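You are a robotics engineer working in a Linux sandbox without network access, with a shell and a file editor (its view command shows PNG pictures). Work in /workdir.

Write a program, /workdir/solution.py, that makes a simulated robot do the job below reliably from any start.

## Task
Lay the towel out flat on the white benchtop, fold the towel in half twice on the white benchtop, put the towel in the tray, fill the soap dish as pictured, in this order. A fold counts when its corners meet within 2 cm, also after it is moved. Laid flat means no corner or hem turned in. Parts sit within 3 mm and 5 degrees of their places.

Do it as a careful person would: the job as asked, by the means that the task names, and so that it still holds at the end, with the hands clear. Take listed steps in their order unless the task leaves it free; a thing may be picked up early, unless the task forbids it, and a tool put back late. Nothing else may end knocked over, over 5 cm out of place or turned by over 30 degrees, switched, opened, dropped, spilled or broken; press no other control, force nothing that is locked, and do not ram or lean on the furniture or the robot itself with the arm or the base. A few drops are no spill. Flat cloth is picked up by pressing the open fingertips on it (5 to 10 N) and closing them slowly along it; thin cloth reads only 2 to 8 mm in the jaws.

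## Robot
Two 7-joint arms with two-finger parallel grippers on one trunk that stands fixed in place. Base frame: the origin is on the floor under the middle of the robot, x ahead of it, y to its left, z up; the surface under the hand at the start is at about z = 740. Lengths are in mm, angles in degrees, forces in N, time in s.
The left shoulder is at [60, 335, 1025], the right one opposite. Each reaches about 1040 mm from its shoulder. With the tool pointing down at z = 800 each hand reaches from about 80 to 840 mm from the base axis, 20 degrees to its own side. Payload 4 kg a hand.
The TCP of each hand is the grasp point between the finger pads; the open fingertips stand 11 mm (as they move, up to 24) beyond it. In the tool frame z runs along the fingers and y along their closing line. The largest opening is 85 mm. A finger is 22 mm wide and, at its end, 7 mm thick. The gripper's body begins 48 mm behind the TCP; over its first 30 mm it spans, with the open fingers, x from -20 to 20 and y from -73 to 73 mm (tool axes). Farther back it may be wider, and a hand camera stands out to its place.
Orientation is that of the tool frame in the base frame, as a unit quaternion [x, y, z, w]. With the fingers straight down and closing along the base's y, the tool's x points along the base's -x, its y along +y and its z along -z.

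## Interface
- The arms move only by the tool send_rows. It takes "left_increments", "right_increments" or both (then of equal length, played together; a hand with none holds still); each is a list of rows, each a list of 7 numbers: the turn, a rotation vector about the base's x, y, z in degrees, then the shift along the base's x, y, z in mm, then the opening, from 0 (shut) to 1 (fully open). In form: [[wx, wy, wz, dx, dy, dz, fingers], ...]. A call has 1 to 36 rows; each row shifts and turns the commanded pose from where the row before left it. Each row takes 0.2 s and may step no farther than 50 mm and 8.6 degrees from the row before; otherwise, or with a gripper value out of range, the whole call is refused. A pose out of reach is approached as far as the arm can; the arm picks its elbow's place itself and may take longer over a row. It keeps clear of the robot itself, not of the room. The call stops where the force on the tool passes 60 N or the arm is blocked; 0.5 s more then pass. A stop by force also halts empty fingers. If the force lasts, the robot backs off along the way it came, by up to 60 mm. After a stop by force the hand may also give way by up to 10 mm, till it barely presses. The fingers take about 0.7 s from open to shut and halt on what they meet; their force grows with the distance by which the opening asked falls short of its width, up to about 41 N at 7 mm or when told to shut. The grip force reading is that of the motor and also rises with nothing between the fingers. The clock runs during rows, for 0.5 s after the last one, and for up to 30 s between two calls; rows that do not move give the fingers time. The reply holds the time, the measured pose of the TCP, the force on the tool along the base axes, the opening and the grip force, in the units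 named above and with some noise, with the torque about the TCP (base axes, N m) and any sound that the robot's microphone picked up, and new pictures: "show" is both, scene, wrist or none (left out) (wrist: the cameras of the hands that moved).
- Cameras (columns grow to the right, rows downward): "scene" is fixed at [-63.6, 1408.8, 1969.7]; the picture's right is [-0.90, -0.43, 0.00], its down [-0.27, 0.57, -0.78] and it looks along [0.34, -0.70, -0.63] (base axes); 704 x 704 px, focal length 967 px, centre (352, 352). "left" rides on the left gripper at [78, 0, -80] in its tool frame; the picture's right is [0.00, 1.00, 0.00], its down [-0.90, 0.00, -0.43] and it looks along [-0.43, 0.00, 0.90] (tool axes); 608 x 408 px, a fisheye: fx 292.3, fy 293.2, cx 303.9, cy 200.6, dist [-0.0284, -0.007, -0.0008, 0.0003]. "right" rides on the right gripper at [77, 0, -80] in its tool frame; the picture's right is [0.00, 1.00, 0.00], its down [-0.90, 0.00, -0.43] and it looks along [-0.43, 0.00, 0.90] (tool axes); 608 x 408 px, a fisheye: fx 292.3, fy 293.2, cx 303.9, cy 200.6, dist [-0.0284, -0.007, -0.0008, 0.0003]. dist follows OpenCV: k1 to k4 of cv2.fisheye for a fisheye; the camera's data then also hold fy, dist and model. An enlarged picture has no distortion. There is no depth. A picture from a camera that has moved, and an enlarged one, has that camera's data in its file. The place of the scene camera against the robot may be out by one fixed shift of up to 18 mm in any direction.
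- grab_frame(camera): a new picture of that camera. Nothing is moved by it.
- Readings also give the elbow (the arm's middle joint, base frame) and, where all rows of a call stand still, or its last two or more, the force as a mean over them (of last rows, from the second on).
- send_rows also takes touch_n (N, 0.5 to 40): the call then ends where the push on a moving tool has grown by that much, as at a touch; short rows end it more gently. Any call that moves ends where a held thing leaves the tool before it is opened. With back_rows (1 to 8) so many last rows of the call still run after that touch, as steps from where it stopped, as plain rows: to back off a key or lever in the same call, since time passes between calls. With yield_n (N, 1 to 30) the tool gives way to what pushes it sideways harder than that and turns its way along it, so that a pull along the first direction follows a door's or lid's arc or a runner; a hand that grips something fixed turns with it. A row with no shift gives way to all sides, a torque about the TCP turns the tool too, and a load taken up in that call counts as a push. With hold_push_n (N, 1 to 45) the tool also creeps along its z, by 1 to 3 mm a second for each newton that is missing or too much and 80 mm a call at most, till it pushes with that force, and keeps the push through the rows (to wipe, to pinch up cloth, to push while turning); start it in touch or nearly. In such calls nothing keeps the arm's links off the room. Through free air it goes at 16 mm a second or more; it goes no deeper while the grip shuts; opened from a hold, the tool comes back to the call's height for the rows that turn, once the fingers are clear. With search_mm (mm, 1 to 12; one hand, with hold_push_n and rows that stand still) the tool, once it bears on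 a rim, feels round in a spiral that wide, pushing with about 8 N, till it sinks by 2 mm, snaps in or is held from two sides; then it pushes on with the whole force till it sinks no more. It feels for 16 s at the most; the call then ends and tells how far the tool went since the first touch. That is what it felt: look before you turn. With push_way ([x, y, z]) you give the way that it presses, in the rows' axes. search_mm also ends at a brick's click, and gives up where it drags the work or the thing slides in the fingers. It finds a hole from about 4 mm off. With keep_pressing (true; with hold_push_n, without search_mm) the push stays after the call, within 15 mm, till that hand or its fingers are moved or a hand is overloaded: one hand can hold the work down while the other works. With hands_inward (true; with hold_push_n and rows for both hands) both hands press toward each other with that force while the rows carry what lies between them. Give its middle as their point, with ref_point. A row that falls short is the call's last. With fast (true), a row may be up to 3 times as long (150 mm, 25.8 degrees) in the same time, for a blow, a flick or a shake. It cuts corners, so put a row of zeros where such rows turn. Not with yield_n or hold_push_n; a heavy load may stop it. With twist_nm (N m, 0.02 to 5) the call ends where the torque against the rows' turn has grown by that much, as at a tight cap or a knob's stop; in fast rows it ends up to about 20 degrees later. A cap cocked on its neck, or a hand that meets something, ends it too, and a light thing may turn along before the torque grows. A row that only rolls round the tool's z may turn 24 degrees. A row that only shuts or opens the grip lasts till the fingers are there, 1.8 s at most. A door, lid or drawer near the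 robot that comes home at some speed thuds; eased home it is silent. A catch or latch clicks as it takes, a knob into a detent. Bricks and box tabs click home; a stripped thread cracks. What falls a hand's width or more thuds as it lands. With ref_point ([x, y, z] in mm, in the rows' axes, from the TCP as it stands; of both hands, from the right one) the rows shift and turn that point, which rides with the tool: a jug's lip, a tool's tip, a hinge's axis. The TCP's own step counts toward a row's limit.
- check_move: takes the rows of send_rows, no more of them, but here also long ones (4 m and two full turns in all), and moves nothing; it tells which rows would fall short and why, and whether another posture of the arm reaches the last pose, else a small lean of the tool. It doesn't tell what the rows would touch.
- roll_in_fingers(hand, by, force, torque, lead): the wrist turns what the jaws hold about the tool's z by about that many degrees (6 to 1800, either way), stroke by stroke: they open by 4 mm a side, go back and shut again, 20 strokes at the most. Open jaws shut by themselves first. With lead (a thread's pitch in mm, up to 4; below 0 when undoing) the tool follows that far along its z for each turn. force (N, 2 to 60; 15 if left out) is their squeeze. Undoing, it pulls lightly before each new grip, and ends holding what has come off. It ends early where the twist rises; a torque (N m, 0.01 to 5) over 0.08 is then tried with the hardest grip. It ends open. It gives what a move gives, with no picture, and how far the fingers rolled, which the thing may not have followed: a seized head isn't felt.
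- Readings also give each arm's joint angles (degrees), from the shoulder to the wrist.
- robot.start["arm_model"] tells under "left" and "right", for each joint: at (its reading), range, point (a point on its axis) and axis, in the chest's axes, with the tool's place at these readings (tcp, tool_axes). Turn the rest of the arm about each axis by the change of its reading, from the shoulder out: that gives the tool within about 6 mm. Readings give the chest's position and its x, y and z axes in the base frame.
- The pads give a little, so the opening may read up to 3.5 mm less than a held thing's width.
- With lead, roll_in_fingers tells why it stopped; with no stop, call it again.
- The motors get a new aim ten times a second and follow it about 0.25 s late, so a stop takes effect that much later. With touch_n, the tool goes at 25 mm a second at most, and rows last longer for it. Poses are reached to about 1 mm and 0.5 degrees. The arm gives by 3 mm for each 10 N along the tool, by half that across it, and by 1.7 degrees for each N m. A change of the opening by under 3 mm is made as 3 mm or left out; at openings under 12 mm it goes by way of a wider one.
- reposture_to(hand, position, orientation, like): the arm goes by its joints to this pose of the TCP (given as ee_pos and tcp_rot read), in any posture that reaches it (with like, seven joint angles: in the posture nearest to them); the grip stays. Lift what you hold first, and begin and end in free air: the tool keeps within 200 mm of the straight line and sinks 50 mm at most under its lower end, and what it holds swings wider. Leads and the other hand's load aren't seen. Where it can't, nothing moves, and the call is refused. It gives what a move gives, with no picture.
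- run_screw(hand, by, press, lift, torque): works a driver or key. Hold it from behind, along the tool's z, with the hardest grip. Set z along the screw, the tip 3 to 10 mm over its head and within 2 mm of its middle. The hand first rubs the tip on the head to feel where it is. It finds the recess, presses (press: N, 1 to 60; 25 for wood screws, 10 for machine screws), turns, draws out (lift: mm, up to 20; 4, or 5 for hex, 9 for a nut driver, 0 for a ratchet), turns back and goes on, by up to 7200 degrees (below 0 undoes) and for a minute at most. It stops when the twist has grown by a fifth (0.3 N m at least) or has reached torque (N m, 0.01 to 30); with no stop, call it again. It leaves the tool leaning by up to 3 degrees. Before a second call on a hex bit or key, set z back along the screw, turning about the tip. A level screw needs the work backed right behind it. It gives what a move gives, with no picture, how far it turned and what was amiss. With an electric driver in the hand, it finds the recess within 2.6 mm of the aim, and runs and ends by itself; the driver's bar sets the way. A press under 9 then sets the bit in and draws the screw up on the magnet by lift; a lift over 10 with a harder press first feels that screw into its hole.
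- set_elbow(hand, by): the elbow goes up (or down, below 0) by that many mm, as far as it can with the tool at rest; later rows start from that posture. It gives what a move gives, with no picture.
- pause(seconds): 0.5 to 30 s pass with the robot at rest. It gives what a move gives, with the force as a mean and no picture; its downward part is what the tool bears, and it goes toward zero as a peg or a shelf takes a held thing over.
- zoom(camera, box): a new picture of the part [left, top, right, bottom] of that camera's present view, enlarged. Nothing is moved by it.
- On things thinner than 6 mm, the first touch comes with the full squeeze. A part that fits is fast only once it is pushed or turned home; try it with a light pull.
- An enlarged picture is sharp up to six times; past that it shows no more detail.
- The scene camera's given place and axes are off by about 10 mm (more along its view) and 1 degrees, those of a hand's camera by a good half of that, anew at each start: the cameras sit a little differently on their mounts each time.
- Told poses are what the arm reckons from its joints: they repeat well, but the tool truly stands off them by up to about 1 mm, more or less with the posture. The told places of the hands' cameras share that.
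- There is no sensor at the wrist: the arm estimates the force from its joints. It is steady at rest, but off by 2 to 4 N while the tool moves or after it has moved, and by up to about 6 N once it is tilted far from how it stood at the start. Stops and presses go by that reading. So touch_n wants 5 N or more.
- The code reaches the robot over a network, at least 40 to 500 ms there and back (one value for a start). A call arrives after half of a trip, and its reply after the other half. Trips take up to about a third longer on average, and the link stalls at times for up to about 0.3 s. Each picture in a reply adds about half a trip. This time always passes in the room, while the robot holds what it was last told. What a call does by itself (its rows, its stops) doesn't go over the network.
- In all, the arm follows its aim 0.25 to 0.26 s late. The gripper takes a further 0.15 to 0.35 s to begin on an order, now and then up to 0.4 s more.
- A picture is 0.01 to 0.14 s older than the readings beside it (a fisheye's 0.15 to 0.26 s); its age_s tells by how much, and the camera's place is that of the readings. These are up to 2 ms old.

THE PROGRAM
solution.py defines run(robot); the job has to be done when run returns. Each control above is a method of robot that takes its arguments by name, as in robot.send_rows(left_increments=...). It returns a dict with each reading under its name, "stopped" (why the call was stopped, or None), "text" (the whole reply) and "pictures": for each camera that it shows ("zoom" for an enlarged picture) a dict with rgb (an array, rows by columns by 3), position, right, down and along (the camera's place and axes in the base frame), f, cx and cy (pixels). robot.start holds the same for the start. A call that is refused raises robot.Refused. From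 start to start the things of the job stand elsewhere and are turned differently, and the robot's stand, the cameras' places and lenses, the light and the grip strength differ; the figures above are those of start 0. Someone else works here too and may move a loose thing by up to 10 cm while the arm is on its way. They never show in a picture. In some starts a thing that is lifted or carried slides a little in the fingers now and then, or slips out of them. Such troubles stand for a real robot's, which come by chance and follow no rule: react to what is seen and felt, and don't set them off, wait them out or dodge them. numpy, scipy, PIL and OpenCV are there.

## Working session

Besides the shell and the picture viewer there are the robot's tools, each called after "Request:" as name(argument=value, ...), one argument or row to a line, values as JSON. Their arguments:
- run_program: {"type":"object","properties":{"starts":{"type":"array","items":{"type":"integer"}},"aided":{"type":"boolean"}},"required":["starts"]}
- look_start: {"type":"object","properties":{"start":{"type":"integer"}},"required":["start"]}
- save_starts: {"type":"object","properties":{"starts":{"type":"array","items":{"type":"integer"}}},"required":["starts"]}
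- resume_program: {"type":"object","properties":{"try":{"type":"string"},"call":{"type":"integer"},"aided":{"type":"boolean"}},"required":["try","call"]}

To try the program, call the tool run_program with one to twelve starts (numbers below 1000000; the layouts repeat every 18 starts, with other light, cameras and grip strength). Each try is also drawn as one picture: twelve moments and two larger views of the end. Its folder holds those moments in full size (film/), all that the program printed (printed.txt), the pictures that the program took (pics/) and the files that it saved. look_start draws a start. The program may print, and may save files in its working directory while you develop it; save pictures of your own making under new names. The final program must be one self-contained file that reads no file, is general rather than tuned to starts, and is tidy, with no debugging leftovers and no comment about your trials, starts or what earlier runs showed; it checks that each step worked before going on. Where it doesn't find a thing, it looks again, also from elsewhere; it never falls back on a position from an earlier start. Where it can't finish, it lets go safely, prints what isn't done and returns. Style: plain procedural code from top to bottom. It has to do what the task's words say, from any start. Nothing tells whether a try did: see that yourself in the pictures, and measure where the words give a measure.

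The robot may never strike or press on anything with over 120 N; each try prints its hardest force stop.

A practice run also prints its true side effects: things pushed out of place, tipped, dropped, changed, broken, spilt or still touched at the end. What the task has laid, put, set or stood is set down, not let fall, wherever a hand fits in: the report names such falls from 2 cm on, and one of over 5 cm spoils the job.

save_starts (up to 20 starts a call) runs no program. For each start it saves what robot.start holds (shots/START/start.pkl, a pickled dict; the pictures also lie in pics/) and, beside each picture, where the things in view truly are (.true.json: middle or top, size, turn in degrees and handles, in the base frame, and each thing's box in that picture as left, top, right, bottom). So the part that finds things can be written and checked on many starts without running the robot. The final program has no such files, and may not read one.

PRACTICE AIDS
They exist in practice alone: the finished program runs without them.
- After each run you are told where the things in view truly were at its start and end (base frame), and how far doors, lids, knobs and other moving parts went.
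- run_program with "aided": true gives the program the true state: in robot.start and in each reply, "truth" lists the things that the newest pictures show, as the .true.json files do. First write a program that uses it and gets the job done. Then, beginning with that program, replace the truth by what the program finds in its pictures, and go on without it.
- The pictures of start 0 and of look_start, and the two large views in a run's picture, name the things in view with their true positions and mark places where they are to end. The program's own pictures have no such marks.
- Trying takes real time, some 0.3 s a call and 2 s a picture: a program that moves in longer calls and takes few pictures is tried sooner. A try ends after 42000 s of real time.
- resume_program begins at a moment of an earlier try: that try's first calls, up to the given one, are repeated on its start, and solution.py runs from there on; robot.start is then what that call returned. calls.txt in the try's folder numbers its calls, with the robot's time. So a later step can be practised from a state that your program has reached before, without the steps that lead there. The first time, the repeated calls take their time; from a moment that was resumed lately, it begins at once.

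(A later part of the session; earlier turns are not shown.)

View /workdir/view/m.png

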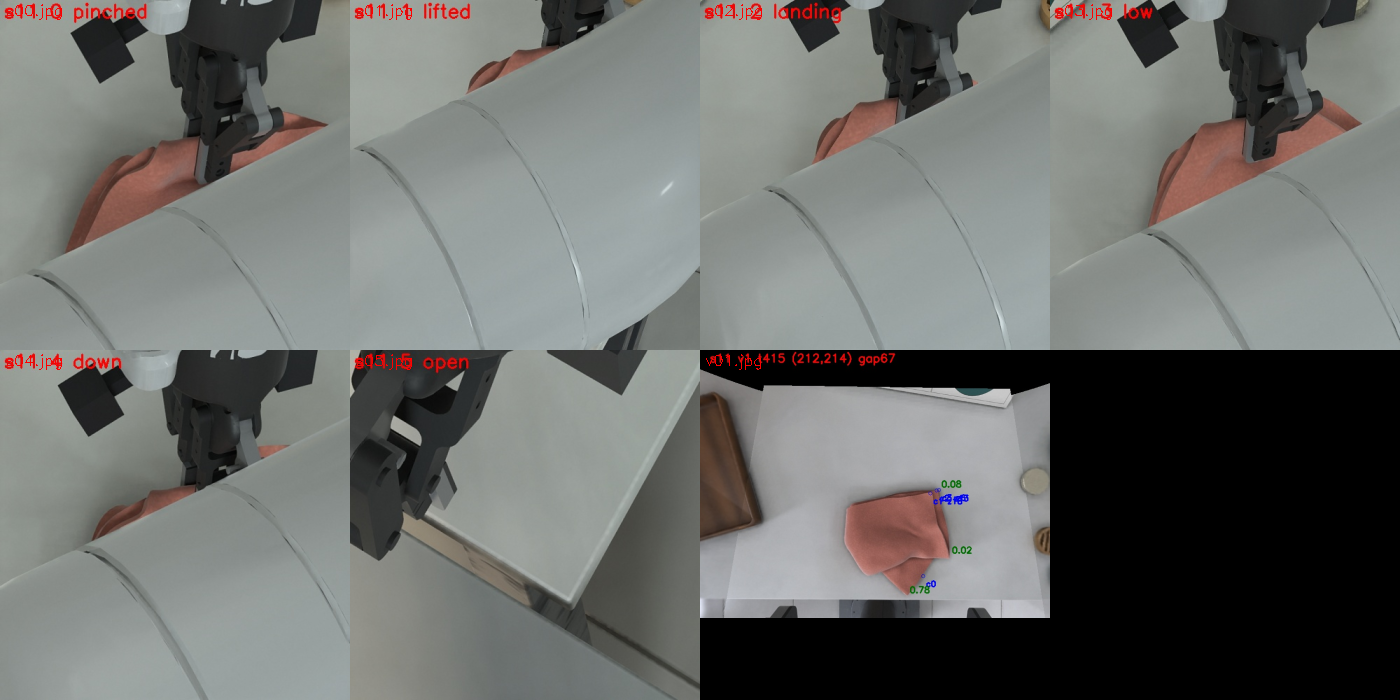

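```bash
cd /workdir; wc -l src/*.py dev/*.py | tail -40; cat src/a_vision.py
```

```text
   278 src/a_vision.py
   248 src/b_motion.py
   219 src/c_parts.py
   387 src/d_towel.py
    19 src/e_run.py
   208 dev/base.py
    20 dev/corn.py
   374 dev/d_towel_013.py
    85 dev/dbg.py
    18 dev/e1.py
    18 dev/e2.py
    36 dev/e3.py
    32 dev/e4.py
    37 dev/e5.py
    17 dev/geo.py
     5 dev/lay.py
    58 dev/mock.py
    19 dev/mock2.py
    17 dev/mont.py
    12 dev/sheet.py
     4 dev/st11.py
    11 dev/state.py
    10 dev/t1.py
    11 dev/t2.py
    12 dev/t3.py
    14 dev/v1.py
    34 dev/v2.py
    17 dev/v3.py
    32 dev/v4.py
    18 dev/v5.py
    12 dev/v6.py
    27 dev/v7.py
    29 dev/x1.py
    24 dev/x2.py
    29 dev/x3.py
    25 dev/x3b.py
  2416 total
"""Lay the towel flat, fold it twice, put it in the tray, then fill the soap dish.

Lengths are in mm and angles in degrees, in the base frame. A "tip" is the lowest point of
the shut fingers. All looking is done with the right hand's camera.
"""
import cv2
import numpy as np
from scipy.optimize import least_squares
from scipy.spatial.transform import Rotation

BENCH = 740.0
SHORT, LONG, DIAGONAL = 300.0, 400.0, 500.0
HANDS = ('left', 'right')
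SIDE = {'left': 1, 'right': -1}
SHOULDER = {'left': np.array([60.0, 335, 1025]), 'right': np.array([60.0, -335, 1025])}
# Of each part: radius and height of the rim that it shows from above, its tint against the bench,
# the width that is gripped, how far the jaws squeeze it and how high their tips stand on it,
# how far it enters the dish's mouth before it is let go, and how high its foot sits in the dish.
PARTS = {
    'soap': dict(radius=24.0, height=16, rim=15.0, tint=(0.36, 1.05), grip=48, squeeze=4, hold=7.0, enters=7.0, seat=27),
    'grid': dict(radius=29.0, height=12, rim=12.0, tint=(0.27, 0.42), grip=58, squeeze=4, hold=5.5, enters=5.5, seat=5),
    'loofah': dict(radius=27.2, height=10, rim=8.0, tint=(0.0, 0.16), grip=55, squeeze=5, hold=4.0, enters=4.0, seat=17),
    'dish': dict(radius=35.0, height=50, rim=50.0, tint=(-0.55, -0.05), grip=70, squeeze=5, hold=25.0),
    'lid': dict(radius=35.0, height=29, rim=8.0, tint=(-0.55, -0.05), grip=20, squeeze=6, hold=16.0, enters=5.0, seat=45),
}

# What the program knows: the robot, its last reply, the openings asked, the camera's correction.
S = {}


class Mishap(Exception):
    """A move or a grip went wrong; the step may be tried again."""


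class GiveUp(Exception):
    """A step cannot be finished."""


# ---------------------------------------------------------------- geometry

def vec(*values):
    return np.array(values, float)


def length(v):
    return float(np.linalg.norm(v))


def unit(v):
    return np.asarray(v, float) / max(length(v), 1e-9)


def heading(v):
    return float(np.degrees(np.arctan2(v[1], v[0])))


def along(angle):
    return vec(np.cos(np.radians(angle)), np.sin(np.radians(angle)))


def across(v):
    return vec(-v[1], v[0])


def wrap(angle, period=360):
    return (angle + period / 2) % period - period / 2


# ---------------------------------------------------------------- pictures

def project(picture, points, mount=None):
    """Pixels of base-frame points; mount is the camera's shift and turn in the tool frame."""
    mount = S['mount'] if mount is None else mount
    tool = picture['tool']
    axes = np.array([picture['right'], picture['down'], picture['along']], float)
    axes = Rotation.from_rotvec(tool.apply(mount[3:]), degrees=True).apply(axes)
    rays = (np.asarray(points, float) - picture['position'] - tool.apply(mount[:3])) @ axes.T
    x, y, z = np.moveaxis(rays, -1, 0)
    if 'dist' in picture:
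        radius = np.hypot(x, y) + 1e-9
        theta = np.arctan2(radius, z)
        scale = theta * (1 + sum(k * theta ** (2 * i + 2) for i, k in enumerate(picture['dist']))) / radius
    else:
        scale = 1 / np.maximum(z, 1e-3)
    return np.stack([picture['cx'] + picture['f'] * scale * x,
                     picture['cy'] + picture.get('fy', picture['f']) * scale * y], -1)


def sample(picture, points):
    """Redness, yellowness (both against the bench) and brightness at a grid of points; nan if unseen."""
    pixels = project(picture, points).astype(np.float32)
    rgb = cv2.remap(picture['rgb'].astype(np.float32), pixels[..., 0], pixels[..., 1], cv2.INTER_LINEAR,
                    borderValue=(np.nan,) * 3)
    red, green, blue = np.moveaxis(np.log(rgb + 10), -1, 0)
    return np.stack([red - green - S['white'][0], green - blue - S['white'][1], green], -1).astype(np.float32)


def plan_view(picture, low, high, height, step):
    """The picture seen from above on a level plane: rows run along x, columns along y."""
    x, y = np.meshgrid(np.arange(low[0], high[0], step), np.arange(low[1], high[1], step), indexing='ij')
    return sample(picture, np.stack([x, y, np.full_like(x, BENCH + height, float)], -1))


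def slopes(view, blur):
    smooth = cv2.GaussianBlur(view, (0, 0), blur) * np.float32([1.5, 1.5, 1])
    return [np.nan_to_num(np.gradient(smooth, axis=k)) for k in (0, 1)]


def biggest_outline(mask, low, step):
    """Outline of the mask's biggest patch as base-frame points, or None."""
    mask = cv2.morphologyEx(mask.astype(np.uint8), cv2.MORPH_OPEN, np.ones((3, 3), np.uint8))
    outlines = cv2.findContours(mask, cv2.RETR_EXTERNAL, cv2.CHAIN_APPROX_NONE)[0]
    if not outlines:
        return None
    return (max(outlines, key=cv2.contourArea)[:, 0, ::-1] * step + np.asarray(low)).astype(np.float32)


def cloth_mask(view):
    return (view[..., 0] > 0.21) & (view[..., 1] < 0.36 * view[..., 0] + 0.02) & (view[..., 1] > -0.08)


def wood_mask(view):
    return (view[..., 0] > 0.12) & (view[..., 1] > 0.36 * view[..., 0] + 0.02)


def ring_fit(view, radius, step):
    """For each place, the share of a circle round it that runs along an edge."""
    gx, gy = slopes(view, 1.0)
    power = (gx ** 2 + gy ** 2).sum(-1)
    power = 0.6 * power + 0.4 * cv2.dilate(power, np.ones((7, 7), np.uint8)) + 0.008 ** 2
    reach = int(radius / step) + 4
    x, y = np.mgrid[-reach:reach + 1, -reach:reach + 1]
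    ring = np.exp(-0.5 * (np.hypot(x, y) - radius / step) ** 2)
    ring /= ring.sum()
    angle = 2 * np.arctan2(y, x)
    return (cv2.filter2D((gx ** 2 - gy ** 2).sum(-1) / power, -1, ring * np.cos(angle))
            + cv2.filter2D(2 * (gx * gy).sum(-1) / power, -1, ring * np.sin(angle)))


def disc_mean(image, radius, hole):
    reach = int(radius)
    x, y = np.mgrid[-reach:reach + 1, -reach:reach + 1]
    disc = ((hole <= np.hypot(x, y)) & (np.hypot(x, y) <= radius)).astype(np.float32)
    return cv2.filter2D(np.nan_to_num(image), -1, disc / disc.sum())


def spot_part(picture, name, low, high, step, lift=0.0, taken=()):
    """The likeliest place of a part within a box, and how well it fits there (up to about 1)."""
    part = PARTS[name]
    low, high = np.asarray(low) - 45, np.asarray(high) + 45
    view = plan_view(picture, low, high, part['rim'] + lift, step)
    fit = ring_fit(view, part['radius'], step)
    if name == 'dish':
        fit = 0.55 * (fit + ring_fit(view, part['radius'] - 4.5, step))
    if name == 'lid':
        fit = 0.75 * fit + 0.35 * ring_fit(plan_view(picture, low, high, 28 + lift, step), 10, step)
    tint = disc_mean(view[..., :2], (part['radius'] - 1) / step, 30 / step if name == 'dish' else 0)
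    own = vec(*part['tint'])
    share = tint @ own / (own @ own)
    off = np.abs(tint @ across(unit(own)))
    weakest = 0.15 if name in ('dish', 'lid') else 0.45
    fit = fit * np.clip(share / weakest, 0, 1) * np.clip(3.2 - share, 0, 1)
    fit = fit * np.clip(2 - off / (0.05 + 0.22 * length(own)), 0, 1)
    for place in taken:
        cv2.circle(fit, tuple(int(i) for i in ((place - low) / step)[::-1]), int(40 / step), 0, -1)
    margin = int(45 / step)
    fit = fit[margin:-margin, margin:-margin]
    best = np.unravel_index(fit.argmax(), fit.shape)
    return low + (np.array(best) + margin) * step, float(fit[best])


def fit_rim(picture, name, centre, lift=0.0):
    """The middle of a part to a fraction of a mm, from its outline along 90 spokes."""
    part = PARTS[name]
    spokes = np.array([along(a) for a in range(0, 360, 4)])
    soft = name == 'loofah'
    terms = np.c_[spokes, np.ones(90), soft * np.array([along(2 * a) for a in range(0, 360, 4)])]
    for width in (4.0, 3.0) if soft else (3.0, 1.5):
        radii = part['radius'] + np.arange(-width, width + 0.01, 0.1)
        wall_seen = spokes @ (picture['position'][:2] - centre) > part['radius']
        heights = BENCH + lift + np.where(wall_seen & (name != 'dish'), 1, part['rim'])
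        points = np.zeros((len(spokes), len(radii), 3))
        points[..., :2] = centre + spokes[:, None] * radii[:, None]
        points[..., 2] = heights[:, None]
        view = cv2.GaussianBlur(sample(picture, points), (0, 0), 2.5, sigmaY=0.7)
        weights = (0, 1, 0) if name == 'soap' else (1.5, 1.5, 1)
        edges = np.nan_to_num(np.linalg.norm(np.gradient(view, axis=1) * weights, axis=-1))
        found = radii[edges.argmax(1)] - part['radius']
        fit = least_squares(lambda p: terms @ p - found, np.zeros(5), loss='cauchy', f_scale=0.25 + 0.25 * soft)
        centre = centre + fit.x[:2]
    return centre, float(np.mean(np.abs(fit.fun) < 0.6 + 0.4 * soft))


def first_line(view, start, least):
    """Going down from row start, the first row along which a straight edge crosses most of the view."""
    slope = cv2.blur(slopes(view, 0.8)[0], (31, 1))
    crest = np.linalg.norm(slope - cv2.blur(slope, (1, 15)), axis=-1)
    share = np.clip(crest / 0.012, 0, 1).mean(1)
    hits = [row for row in range(min(start, len(share) - 1), 6, -1) if share[row] > least]
    if not hits:
        return None
    return hits[0] - 6 + int(np.linalg.norm(slope, axis=-1).mean(1)[hits[0] - 6:hits[0] + 1].argmax())


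def find_tray(picture, low, high):
    """Middle of the tray and heading of its long side, or None."""
    view = cv2.blur(plan_view(picture, low, high, 24, 2.0), (3, 3))
    wood = cv2.morphologyEx(wood_mask(view).astype(np.uint8), cv2.MORPH_OPEN, np.ones((5, 5), np.uint8))
    outline = biggest_outline(cv2.morphologyEx(wood, cv2.MORPH_CLOSE, np.ones((9, 9), np.uint8)), low, 2.0)
    if outline is None:
        return None
    centre, size, angle = cv2.minAreaRect(outline)
    if not (205 < min(size) < 255 and 255 < max(size) < 305):
        return None
    return vec(*centre), wrap(angle + (90 if size[1] > size[0] else 0), 180)


def fit_mount(sights, guess):
    """The camera's shift and turn on the hand that make all sights of the soap agree."""
    def misses(p):
        soap = vec(p[6], p[7], BENCH + 8)
        errors = [(project(picture, soap, p[:6]) - pixel) * length(soap - picture['position']) / picture['f'] / 0.3
                  for picture, pixel in sights]
        return np.r_[np.ravel(errors), p[:3] / 5, p[3:6] / 0.5]
    fit = least_squares(misses, np.r_[np.zeros(6), guess])
    return fit.x[:6], 0.3 * float(np.abs(fit.fun[:-6]).max())


def fit_leg(points):
    """A straight line through points that run away from a corner: its middle, way and worst miss."""
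    middle = points.mean(0)
    way = np.linalg.svd(points - middle)[2][0]
    way = way * np.sign(way @ (points[-1] - points[0]))
    return middle, way, float(np.abs((points - middle) @ across(way)).max())


def find_corners(outline, creases, low):
    """Tips of the outline. 'sure' tells how much each looks like a bare corner of the towel."""
    steps = np.r_[0, np.cumsum(np.linalg.norm(np.diff(outline, axis=0), axis=1))]
    line = np.stack([np.interp(np.arange(steps[-1]), steps, outline[:, k]) for k in (0, 1)], -1)
    line = sum(np.roll(line, k, 0) for k in range(-2, 3)) / 5
    back, ahead = np.roll(line, 18, 0) - line, np.roll(line, -18, 0) - line
    angles = np.abs(wrap(np.degrees(np.arctan2(*back.T[::-1]) - np.arctan2(*ahead.T[::-1]))))
    corners = []
    for i in np.flatnonzero(angles < 130):
        if angles[i] > angles.take(range(i - 20, i + 21), mode='wrap').min():
            continue
        if cv2.pointPolygonTest(outline, tuple(map(float, line[i] + (back[i] + ahead[i]) / 2)), False) < 0:
            continue
        legs = [fit_leg(line.take(i + sign * np.arange(7, 42), 0, mode='wrap')) for sign in (1, -1)]
        (p, u, miss_u), (q, v, miss_v) = legs
        angle = np.degrees(np.arccos(np.clip(u @ v, -1, 1)))
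        point = p + u * ((q - p) @ across(v)) / (u @ across(v)) if 50 < angle < 130 else line[i]
        wedge = np.array([line[i] + a * u + b * v for a in range(7, 48, 2) for b in range(7, 48, 2) if min(a, b) < 36])
        cells = np.clip((wedge - low).astype(int), 0, np.array(creases.shape) - 1)
        flaws = vec((angle - 90) / 16, max(miss_u, miss_v) / 3.5, length(point - line[i]) / 8,
                    np.percentile(creases[cells[:, 0], cells[:, 1]], 97) / 0.07)
        corners.append(dict(point=point if length(point - line[i]) < 6 else line[i], legs=(u, v),
                            inward=unit(u + v), sure=float(np.exp(-flaws @ flaws)),
                            square=abs(angle - 90) < 24 and length(point - line[i]) < 7))
    return corners


def edge_share(towel, a, b):
    """How much of the way from a to b runs along a visible edge: a hem that nothing lies over."""
    way = unit(b - a)
    points = a + np.linspace(40, 290, 64)[:, None, None] * way + np.arange(-14, 15)[:, None] * across(way)
    cells = np.clip((points - towel['low']).astype(int), 0, np.array(towel['edges'].shape) - 1)
    return float(np.clip(towel['edges'][cells[..., 0], cells[..., 1]].max(1) / 0.04, 0, 1).mean())


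def fit_rectangle(outline):
    """The outline's bounding rectangle: middle, way of its long side, size, and its widest gap to the cloth."""
    box = cv2.boxPoints(cv2.minAreaRect(outline)).astype(float)
    sides = sorted((box[1] - box[0], box[2] - box[1]), key=length)
    rim = [box[k] + (box[k - 1] - box[k]) * t for k in range(4) for t in np.arange(0, 1, 0.05)]
    gap = max(-cv2.pointPolygonTest(outline, tuple(map(float, p)), True) for p in rim)
    return dict(middle=box.mean(0), way=unit(sides[1]), size=vec(length(sides[0]), length(sides[1])), gap=gap)
```

```bash
cd /workdir; cat src/b_motion.py src/c_parts.py src/e_run.py
```

```text
# ---------------------------------------------------------------- moving

def pose(hand):
    return vec(*S['reply'][hand + '_ee_pos']), Rotation.from_quat(S['reply'][hand + '_tcp_rot'])


def width_of(hand):
    return S['reply'][hand + '_width']


def finger_reach(width):
    """How far the fingertips stand beyond the TCP at this opening."""
    return np.sqrt(57.15 ** 2 - (width / 2 - 5.2) ** 2) - 32.5


def tip_of(hand):
    """Place of the fingertips, with their height over the bench."""
    position, turn = pose(hand)
    return position + turn.apply([0, 0, finger_reach(width_of(hand))]) - [0, 0, BENCH]


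def middle_yaw(hand, place):
    """The yaw in the middle of the last joint's range. The fingers close along yaw + 90."""
    return heading(np.asarray(place)[:2] - SHOULDER[hand][:2]) - 10 * SIDE[hand] + 180


def yaw_of(hand):
    position, turn = pose(hand)
    middle = middle_yaw(hand, position)
    return middle + wrap(heading(turn.apply([0, 1, 0])) - 90 - middle)


def yaw_to_close(hand, place, way, later_turn=0.0):
    """Of the two yaws that close the fingers along a way, the one that leaves room for a later turn."""
    middle = middle_yaw(hand, place) - later_turn / 2
    return middle + wrap(heading(way) - 90 - middle, 180)


def within_reach(hand, position, fingers):
    """Whether the arm, elbow up, reaches this TCP position with the fingers pointing this way."""
    arm = position - 310 * fingers - SHOULDER[hand]
    if not 256 < length(arm) < 715:
        return False
    bend = np.arccos(np.clip((length(arm) ** 2 + 314 ** 2 - 420 ** 2) / (2 * 314 * length(arm)), -1, 1))
    rise = np.arcsin(unit(arm)[2]) - bend
    return vec(*(unit(arm[:2]) * np.cos(rise)), np.sin(rise)) @ fingers > np.cos(np.radians(111))


def hand_pose(hand, tip, yaw, lean=(0.0, 0.0), width=0.0, level=False):
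    """TCP pose that puts the lowest fingertip at tip, with the wrist leaning the way of lean by its length.

    The wrist leans further toward the shoulder, or away from it, where the arm would not reach.
    With level, it leans only so that both fingertips stay equally high.
    """
    tip = vec(*tip) + [0, 0, BENCH]
    middle = middle_yaw(hand, tip)
    yaw = np.clip(yaw, middle - 145, middle + 145)
    homeward = unit((SHOULDER[hand] - tip)[:2]) * (1 if length((SHOULDER[hand] - tip)[:2]) > 380 else -1)
    for extra in range(76):
        tilt = homeward * extra + lean
        if level:
            tilt = along(yaw) * (tilt @ along(yaw))
        turn = (Rotation.from_rotvec([-tilt[1], tilt[0], 0], degrees=True)
                * Rotation.from_euler('yz', [180, yaw], degrees=True))
        axes = turn.as_matrix()
        position = tip - axes[:, 2] * finger_reach(width) + [0, 0, 11 * abs(axes[2, 0]) + 7 * abs(axes[2, 1])]
        if within_reach(hand, position, axes[:, 2]):
            break
    return position, turn


def lean_at(hand, place, other=None):
    """Leans that keep the hand off what stands at the back of the bench, and off the other hand."""
    back = np.interp(place[0] - S['edge'], (210, 300), (0, 20))
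    aside = 0 if other is None else np.interp(abs(other[1] - place[1]), (60, 260), (27, 0))
    return vec(-back, SIDE[hand] * aside)


def move(paths, step=45.0, rows=1, rest=0, **options):
    """Drive each hand through its list of (position, turn, opening); None keeps what was."""
    now = {hand: (*pose(hand), S['asked'][hand]) for hand in paths}
    plan = {hand: [] for hand in paths}
    for goals in zip(*paths.values()):
        legs = {}
        for hand, goal in zip(paths, goals):
            old = now[hand]
            new = now[hand] = tuple(o if g is None else g for g, o in zip(goal, old))
            legs[hand] = ((new[1] * old[1].inv()).as_rotvec(degrees=True), new[0] - old[0], old[2], new[2])
        count = max(rows, *(int(np.ceil(max(length(w) / 8.3, length(d) / step))) for w, d, _, _ in legs.values()))
        for hand, (w, d, first, last) in legs.items():
            plan[hand] += [[*w / count, *d / count, (first + (last - first) * (i + 1) / count) / 85]
                           for i in range(count)]
    for hand in paths:
        S['asked'][hand] = now[hand][2]
        plan[hand] = np.array(plan[hand] + [[0] * 6 + [now[hand][2] / 85]] * rest, float).tolist()
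    for first in range(0, len(plan[hand]), 36):
        S['reply'] = S['robot'].send_rows(**{h + '_increments': plan[h][first:first + 36] for h in paths}, **options)
        if S['reply']['stopped']:
            break
    if options:
        return bool(S['reply']['stopped'])
    for hand in paths:
        if length(pose(hand)[0] - now[hand][0]) > 20:
            raise Mishap(f"the {hand} hand did not get there: {S['reply']['stopped'] or 'out of reach'}")
    return False


def shift(hands, by, **options):
    return move({hand: [(pose(hand)[0] + by, None, None)] for hand in hands}, **options)


def grip(hands, width, **options):
    return move({hand: [(None, None, width)] for hand in hands}, **options)


def travel(goals, clear=110.0):
    """Take hands over everything on the bench to their goals (tip, yaw, lean, width, level)."""
    paths = {}
    for hand, (tip, yaw, lean, width, level) in goals.items():
        start, first_yaw = tip_of(hand), yaw_of(hand)
        up = vec(*start[:2], max(start[2], clear))
        over = vec(*tip[:2], max(tip[2], clear))
        halfway = (up + over) / 2
        paths[hand] = [(pose(hand)[0] + up - start, None, None),
                       (*hand_pose(hand, halfway, (first_yaw + yaw) / 2, lean_at(hand, halfway)), width),
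                       (*hand_pose(hand, over, yaw, lean, width, level), width),
                       (*hand_pose(hand, tip, yaw, lean, width, level), width)]
    move(paths)


def parked(hand):
    return vec(330, 580 * SIDE[hand], 340), 180, vec(0, 0), 85, False


def posture_for(hand, position, turn):
    """Joint angles for a pose with the elbow up and the last joint near the middle of its range."""
    model = S['robot'].start['arm_model'][hand]
    bearing = heading(position - SHOULDER[hand])
    joints = vec(-SIDE[hand] * bearing, 40, -20, 70, 10, 70, SIDE[hand] * bearing)
    for _ in range(60):
        spin, offset, axes, points = np.eye(3), vec(*S['robot'].start['chest position']), [], []
        for axis, point, angle in zip(model['axis'], model['point'], joints - model['at']):
            axes.append(spin @ axis)
            points.append(spin @ point + offset)
            own = Rotation.from_rotvec(unit(axis) * angle, degrees=True).as_matrix()
            spin, offset = spin @ own, offset + spin @ (point - own @ point)
        tcp = spin @ model['tcp'] + offset
        twist = turn * Rotation.from_matrix(spin @ np.array(model['tool_axes']).T).inv()
        jacobian = np.array([np.r_[np.cross(a, tcp - p), 300 * a] for a, p in zip(axes, points)]).T
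        jacobian[:, 2] = 0
        change = np.degrees(np.linalg.solve(jacobian.T @ jacobian + 100 * np.eye(7),
                                            jacobian.T @ np.r_[position - tcp, 300 * twist.as_rotvec()]))
        joints += change / max(1, np.abs(change).max() / 15)
    return joints


def take_posture(hand, goal):
    position, turn = hand_pose(hand, *goal)
    S['reply'] = S['robot'].reposture_to(hand=hand, position=position.tolist(), orientation=turn.as_quat().tolist(),
                                         like=posture_for(hand, position, turn).tolist())


# ---------------------------------------------------------------- looking

def photo(box=None):
    """A picture from the right hand: the whole view, or a box of it enlarged."""
    if box is None:
        picture = S['robot'].grab_frame(camera='right')['pictures']['right']
    else:
        picture = S['robot'].zoom(camera='right', box=[int(v) for v in box])['pictures']['zoom']
    return dict(picture, position=vec(*picture['position']), tool=pose('right')[1])


def close_up(whole, place, height, radius):
    """An enlarged picture of what lies round a place."""
    point = vec(*place, BENCH + height)
    half = int(np.clip(radius * whole['f'] / length(point - whole['position']), 36, 150))
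    middle = np.clip(project(whole, point), half, np.array(whole['rgb'].shape[1::-1]) - half).astype(int)
    return photo(np.r_[middle - half, middle + half])


def look_down(place, height):
    """Hold the camera high over a place; gives the whole view and its middle enlarged."""
    travel({'right': (vec(place[0] - 50, place[1], height), 180, vec(-13, 0), 85, False)})
    return photo(), photo([152, 0, 456, 304])


def survey():
    """Find the bench's front and right edges, the towel and the tray."""
    for x, y in ((490, -80), (430, -40), (540, -130)):
        travel({'right': (vec(x, y, 480), 180, vec(-18, 0), 85, False)})
        picture, low = photo(), vec(150, -700)
        S['white'] = vec(0, 0)
        S['white'] = np.nanmedian(plan_view(picture, (450, -400), (750, 400), 0, 4.0)[..., :2], axis=(0, 1))
        view = plan_view(picture, low, (950, 700), 0, 2.0)
        towel = biggest_outline(cloth_mask(view), low, 2.0)
        if towel is None:
            continue
        row, column = ((towel.min(0) - low) / 2).astype(int)
        front = first_line(view[:, 150:550], row, 0.72)
        right = front and first_line(view[front + 10:front + 160].swapaxes(0, 1).copy(), column - 80, 0.95)
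        tray = right and find_tray(picture, (low[0] + 2 * front, towel[:, 1].mean()), (1000, 700))
        if tray:
            S['edge'], S['right end'] = low + (2 * front, 2 * right)
            S['tray'], S['towel'] = tray, towel
            return picture
    raise GiveUp('the bench, the towel and the tray were not all found')


def find_parts():
    """Where the soap dish's loose parts lie, seen from high up."""
    low, high = vec(S['edge'] + 20, S['right end'] + 20), vec(S['edge'] + 520, S['right end'] + 640)
    missing = [name for name in PARTS if name not in S['fitted']]
    taken = []
    for dx, dy in ((200, 250), (150, 150), (260, 380)):
        picture = look_down((S['edge'] + dx, S['right end'] + dy), 400)[1]
        for name in list(missing):
            place, fit = spot_part(picture, name, low, high, 1.0, taken=taken)
            if fit > 0.45:
                S['parts'][name] = place
                taken.append(place)
                missing.remove(name)
        if not missing:
            return
    raise GiveUp('not found: ' + ', '.join(missing))


def calibrate():
    """Work out how the right camera sits on its hand, by looking at the soap from five sides."""
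    for _ in range(3):
        soap, pictures = S['parts']['soap'], []
        x = min(soap[0] - 50, S['edge'] + 150)
        for tip, yaw, lean in (((x, soap[1] + 230, 340), 180, -13), ((x, soap[1] - 200, 340), 180, -13),
                               ((*soap, 120), 270, 0), ((*soap, 120), 180, 0), ((*soap, 120), 90, 0)):
            travel({'right': (vec(*tip), yaw, vec(lean, 0), 85, False)})
            pictures.append(close_up(photo(), soap, 8, 70))
        for _ in range(2):
            places = [spot_part(picture, 'soap', soap - 30, soap + 30, 0.7)[0] for picture in pictures]
            sights = [(picture, project(picture, vec(*fit_rim(picture, 'soap', place)[0], BENCH + 8)))
                      for picture, place in zip(pictures, places)]
            S['mount'], miss = fit_mount(sights, soap)
        if miss < 0.8:
            return
        S['mount'] = np.zeros(6)
        find_parts()
    raise GiveUp('the camera could not be calibrated')


# ---------------------------------------------------------------- the soap dish's parts

def tray_outline():
    middle, bearing = S['tray']
    u = along(bearing)
    return np.float32([middle + 138 * a * u + 113 * b * across(u) for a, b in ((1, 1), (1, -1), (-1, -1), (-1, 1))])


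def room_at(place, without):
    """Distance from a place to the nearest other part, or to the towel."""
    gaps = [length(place - other) - PARTS[name]['radius'] for name, other in S['parts'].items() if name != without]
    return min(gaps + [-cv2.pointPolygonTest(S['towel'], tuple(map(float, place)), True)])


def best_yaw(name, places):
    """The yaw that leaves the fingers and the camera most room at all these places."""
    def merit(yaw):
        out = PARTS[name]['grip'] / 2 + 14
        room = min(room_at(place + sign * out * along(yaw + 90), name) for place in places for sign in (1, -1))
        camera = max(place[0] - 100 * along(yaw)[0] for place in places) - S['edge']
        tilt = max(length(hand_pose('right', (*place, 60), yaw, level=True)[1].apply([0, 0, 57])[:2])
                   for place in places)
        return min(room, 28) - 0.2 * max(0, camera - 380) - tilt - abs(yaw - 180) / 100
    return max(range(75, 286, 15), key=merit)


def hover_camera(place, yaw, height, width):
    """Hold the right camera straight over a place and take the whole view."""
    travel({'right': (vec(*(place + 78 * along(yaw)), height), yaw, vec(0, 0), width, False)}, clear=95)
    return photo()


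def measure(whole, name, guess, lift=0.0, within=35):
    """The exact middle of a part that should lie near guess, or None."""
    picture = close_up(whole, guess, PARTS[name]['rim'] + lift, 80)
    place, fit = spot_part(picture, name, guess - within, guess + within, 0.7, lift)
    if fit < (0.15 if name == 'loofah' else 0.3):
        return None
    place, share = fit_rim(picture, name, place, lift)
    return place if share > 0.5 else None


def pick_part(name, goal):
    """Grip a part by its top. Gives the yaw, and how far the middle of the part's foot is from the TCP."""
    part = PARTS[name]
    yaw = best_yaw(name, [S['parts'][name], goal])
    wide = min(part['grip'] + 16, 85)
    place = measure(hover_camera(S['parts'][name], yaw, 110, wide), name, S['parts'][name])
    if place is None:
        raise Mishap(f'the {name} is not where it was')
    S['parts'][name] = place
    turn = hand_pose('right', (*place, 100), yaw, level=True)[1]
    fingers = turn.apply([0, 0, finger_reach(part['grip'])])
    position = vec(*place, BENCH + part['hold']) - fingers
    move({'right': [(position + [0, 0, 95], turn, wide), (position + [0, 0, 56 - part['hold']], turn, wide)]})
    if move({'right': [(position, turn, wide)]}, step=5, touch_n=10):
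        raise Mishap(f'the fingers met something beside the {name}')
    grip(['right'], part['grip'] - part['squeeze'], rows=3, rest=3)
    S['held'] = name
    check_part()
    return yaw, vec(*place, BENCH) - pose('right')[0]


def check_part():
    """A hard part keeps the jaws wider than asked for as long as it is between them."""
    name = S['held']
    empty = name != 'loofah' and width_of('right') < S['asked']['right'] + 1.5
    if empty or 'left the tool' in str(S['reply']['stopped']):
        S['held'] = None
        raise Mishap(f'the {name} is not in the fingers')


def clearance(name, start, goal):
    """How high a part must be lifted to pass what lies between two places."""
    path = np.linspace(start, goal, 40)
    heights = [PARTS[other]['height'] + 12 for other, place in S['parts'].items() if other != name
               and np.linalg.norm(path - place, axis=1).min() < PARTS[name]['radius'] + PARTS[other]['radius'] + 16]
    on_towel = max(cv2.pointPolygonTest(S['towel'], tuple(map(float, p)), True) for p in path[8:]) > -45
    return max(heights + [85 if on_towel else 10])


def carry_part(offset, goal, lift):
    """Take the held part's foot over a place, at this height above the bench."""
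    here = pose('right')[0]
    there = vec(*goal, BENCH + lift) - offset
    try:
        move({'right': [(vec(*here[:2], max(here[2], there[2])), None, None),
                        (vec(*there[:2], max(here[2], there[2])), None, None), (there, None, None)]}, step=25)
    finally:
        check_part()


def offset_in_hand(name, offset):
    """Where the held part really sits in the fingers; it may have slid or been lost."""
    foot = pose('right')[0] + offset
    place = measure(photo(), name, foot[:2], foot[2] - BENCH, 12)
    if place is None:
        raise Mishap(f'the {name} is not seen in the fingers')
    return vec(*place, foot[2]) - pose('right')[0]


def let_go_of_part():
    """Open and rise; a part that is still held is first set down where there is room."""
    name, S['held'] = S['held'], None
    if name and tip_of('right')[2] > PARTS[name]['hold'] + 3:
        place = free_place(name, S['right end'] + 450, tip_of('right')[:2])
        here = tip_of('right')
        move({'right': [(pose('right')[0] + vec(*(spot - here[:2]), height - here[2]), None, None)
                        for spot, height in ((here[:2], 100), (place, 100), (place, PARTS[name]['hold'] + 20))]})
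        shift(['right'], vec(0, 0, -20), step=4, touch_n=8)
        S['parts'][name] = place
    grip(['right'], min(85, width_of('right') + 14), rows=2, rest=2)
    shift(['right'], vec(0, 0, max(0, 100 - tip_of('right')[2])), step=30)


def move_part(name, goal):
    offset = pick_part(name, goal)[1]
    lift = clearance(name, S['parts'][name], goal)
    carry_part(offset, goal, lift)
    if shift(['right'], vec(0, 0, -lift), step=5, touch_n=8) and pose('right')[0][2] + offset[2] > BENCH + 9:
        check_part()
        raise Mishap(f'something lies where the {name} was to go')
    S['held'], S['parts'][name] = None, goal
    let_go_of_part()


def free_place(name, leftmost, near):
    """A roomy place on the bench for a part, no further left than leftmost."""
    places = [vec(x, y) for x in np.arange(S['edge'] + 45, S['edge'] + 311, 8)
              for y in np.arange(S['right end'] + 42, max(leftmost, S['right end'] + 43), 8)
              if length((x, y) - SHOULDER['right'][:2]) < 675
              and (name == 'dish' or length((x, y) - S['dish home']) > 60)]
    places = sorted(places, key=lambda p: min(room_at(p, name), 65) - 0.01 * length(p - near) - 0.03 * p[1])
    return max(places[::-1][:200], key=lambda p: min(room_at(p, name), 65) - 0.1 * clearance(name, near, p))


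def put_dish_back():
    home = S['dish home']
    for _ in range(5):
        find_parts()
        goal = max((home + r * along(a) for r in (0, 15, 30) for a in range(0, 360, 30)),
                   key=lambda p: min(room_at(p, 'dish'), 55))
        if length(S['parts']['dish'] - home) < 40 or room_at(goal, 'dish') < 42:
            return
        try:
            move_part('dish', goal)
        except Mishap:
            let_go_of_part()


def make_room():
    """Move parts that lie where the towel is to be spread to the right end of the bench."""
    for _ in range(12):
        limits = {name: S['left end'] - (590 if name == 'dish' else 555) for name in PARTS}
        inside = [name for name, place in S['parts'].items()
                  if place[1] > limits[name] + 8 and place[0] < S['edge'] + 410]
        if not inside:
            return
        name = 'dish' if 'dish' in inside else min(inside, key=lambda n: S['parts'][n][1])
        try:
            move_part(name, free_place(name, limits[name], S['parts'][name]))
            if len(inside) == 1:
                find_parts()
        except Mishap:
            let_go_of_part()
            find_parts()
    raise GiveUp('no room could be made for the towel')


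def insert_part(name):
    """Carry a part to the dish, lower it into the mouth and let go."""
    part, dish = PARTS[name], S['parts']['dish']
    yaw, offset = pick_part(name, dish)
    rim = BENCH + PARTS['dish']['rim']
    carry_part(offset, dish + 78 * along(yaw), rim + 30 - BENCH)
    dish = measure(photo(), 'dish', dish)
    if dish is None:
        raise Mishap('the dish is not where it was')
    S['parts']['dish'] = dish
    offset = offset_in_hand(name, offset)
    position = vec(*dish, rim) - offset
    move({'right': [(position + [0, 0, 25], None, None), (position + [0, 0, 5], None, None)]}, step=25)
    move({'right': [(position + [0, 0, 3], None, None)]})
    shift(['right'], vec(0, 0, -part['enters'] - 6), step=2, touch_n=7)
    entered = position[2] - pose('right')[0][2]
    if not part['enters'] - 2.5 < entered < part['enters'] + 2.5:
        raise Mishap(f'the {name} did not go into the dish')
    if name == 'lid':
        shift(['right'], vec(0, 0, 0), rows=5, hold_push_n=12)
    else:
        shift(['right'], vec(0, 0, 1.5))
    S['held'] = None
    let_go_of_part()
    return yaw


def look_in_dish(name, yaw):
    dish = S['parts']['dish']
    whole = hover_camera(dish, yaw, 130, 85)
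    picture = close_up(whole, dish, 50, 60)
    top = PARTS[name]['seat'] + PARTS[name]['rim']
    return np.nanmedian(plan_view(picture, dish - 14, dish + 14, top, 0.5), axis=(0, 1)), spot_part(picture, name, dish - 10, dish + 10, 0.7, PARTS[name]['seat'])


def fill_dish():
    for name in ('grid', 'loofah', 'soap', 'lid'):
        for _ in range(6):
            try:
                look_in_dish(name, insert_part(name))
                break
            except Mishap:
                let_go_of_part()
                find_parts()
        else:
            raise GiveUp(f'the {name} could not be put in')
        S['fitted'].append(name)
        del S['parts'][name]


# ---------------------------------------------------------------- the job

ROUNDS = 8


def get_ready(robot):
    S.update(robot=robot, reply=robot.start, asked={hand: 85.0 for hand in HANDS}, mount=np.zeros(6),
             edge=1000.0, parts={}, fitted=[], held=None, drawn=-1)
    take_posture('left', parked('left'))
    take_posture('right', (vec(450, -200, 400), 180, vec(-13, 0), 85, False))
    picture = survey()
    find_parts()
    calibrate()
    survey()
    S['left end'] = float(tray_outline()[:, 1].min())
    find_parts()
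    S['dish home'] = S['parts']['dish']
```

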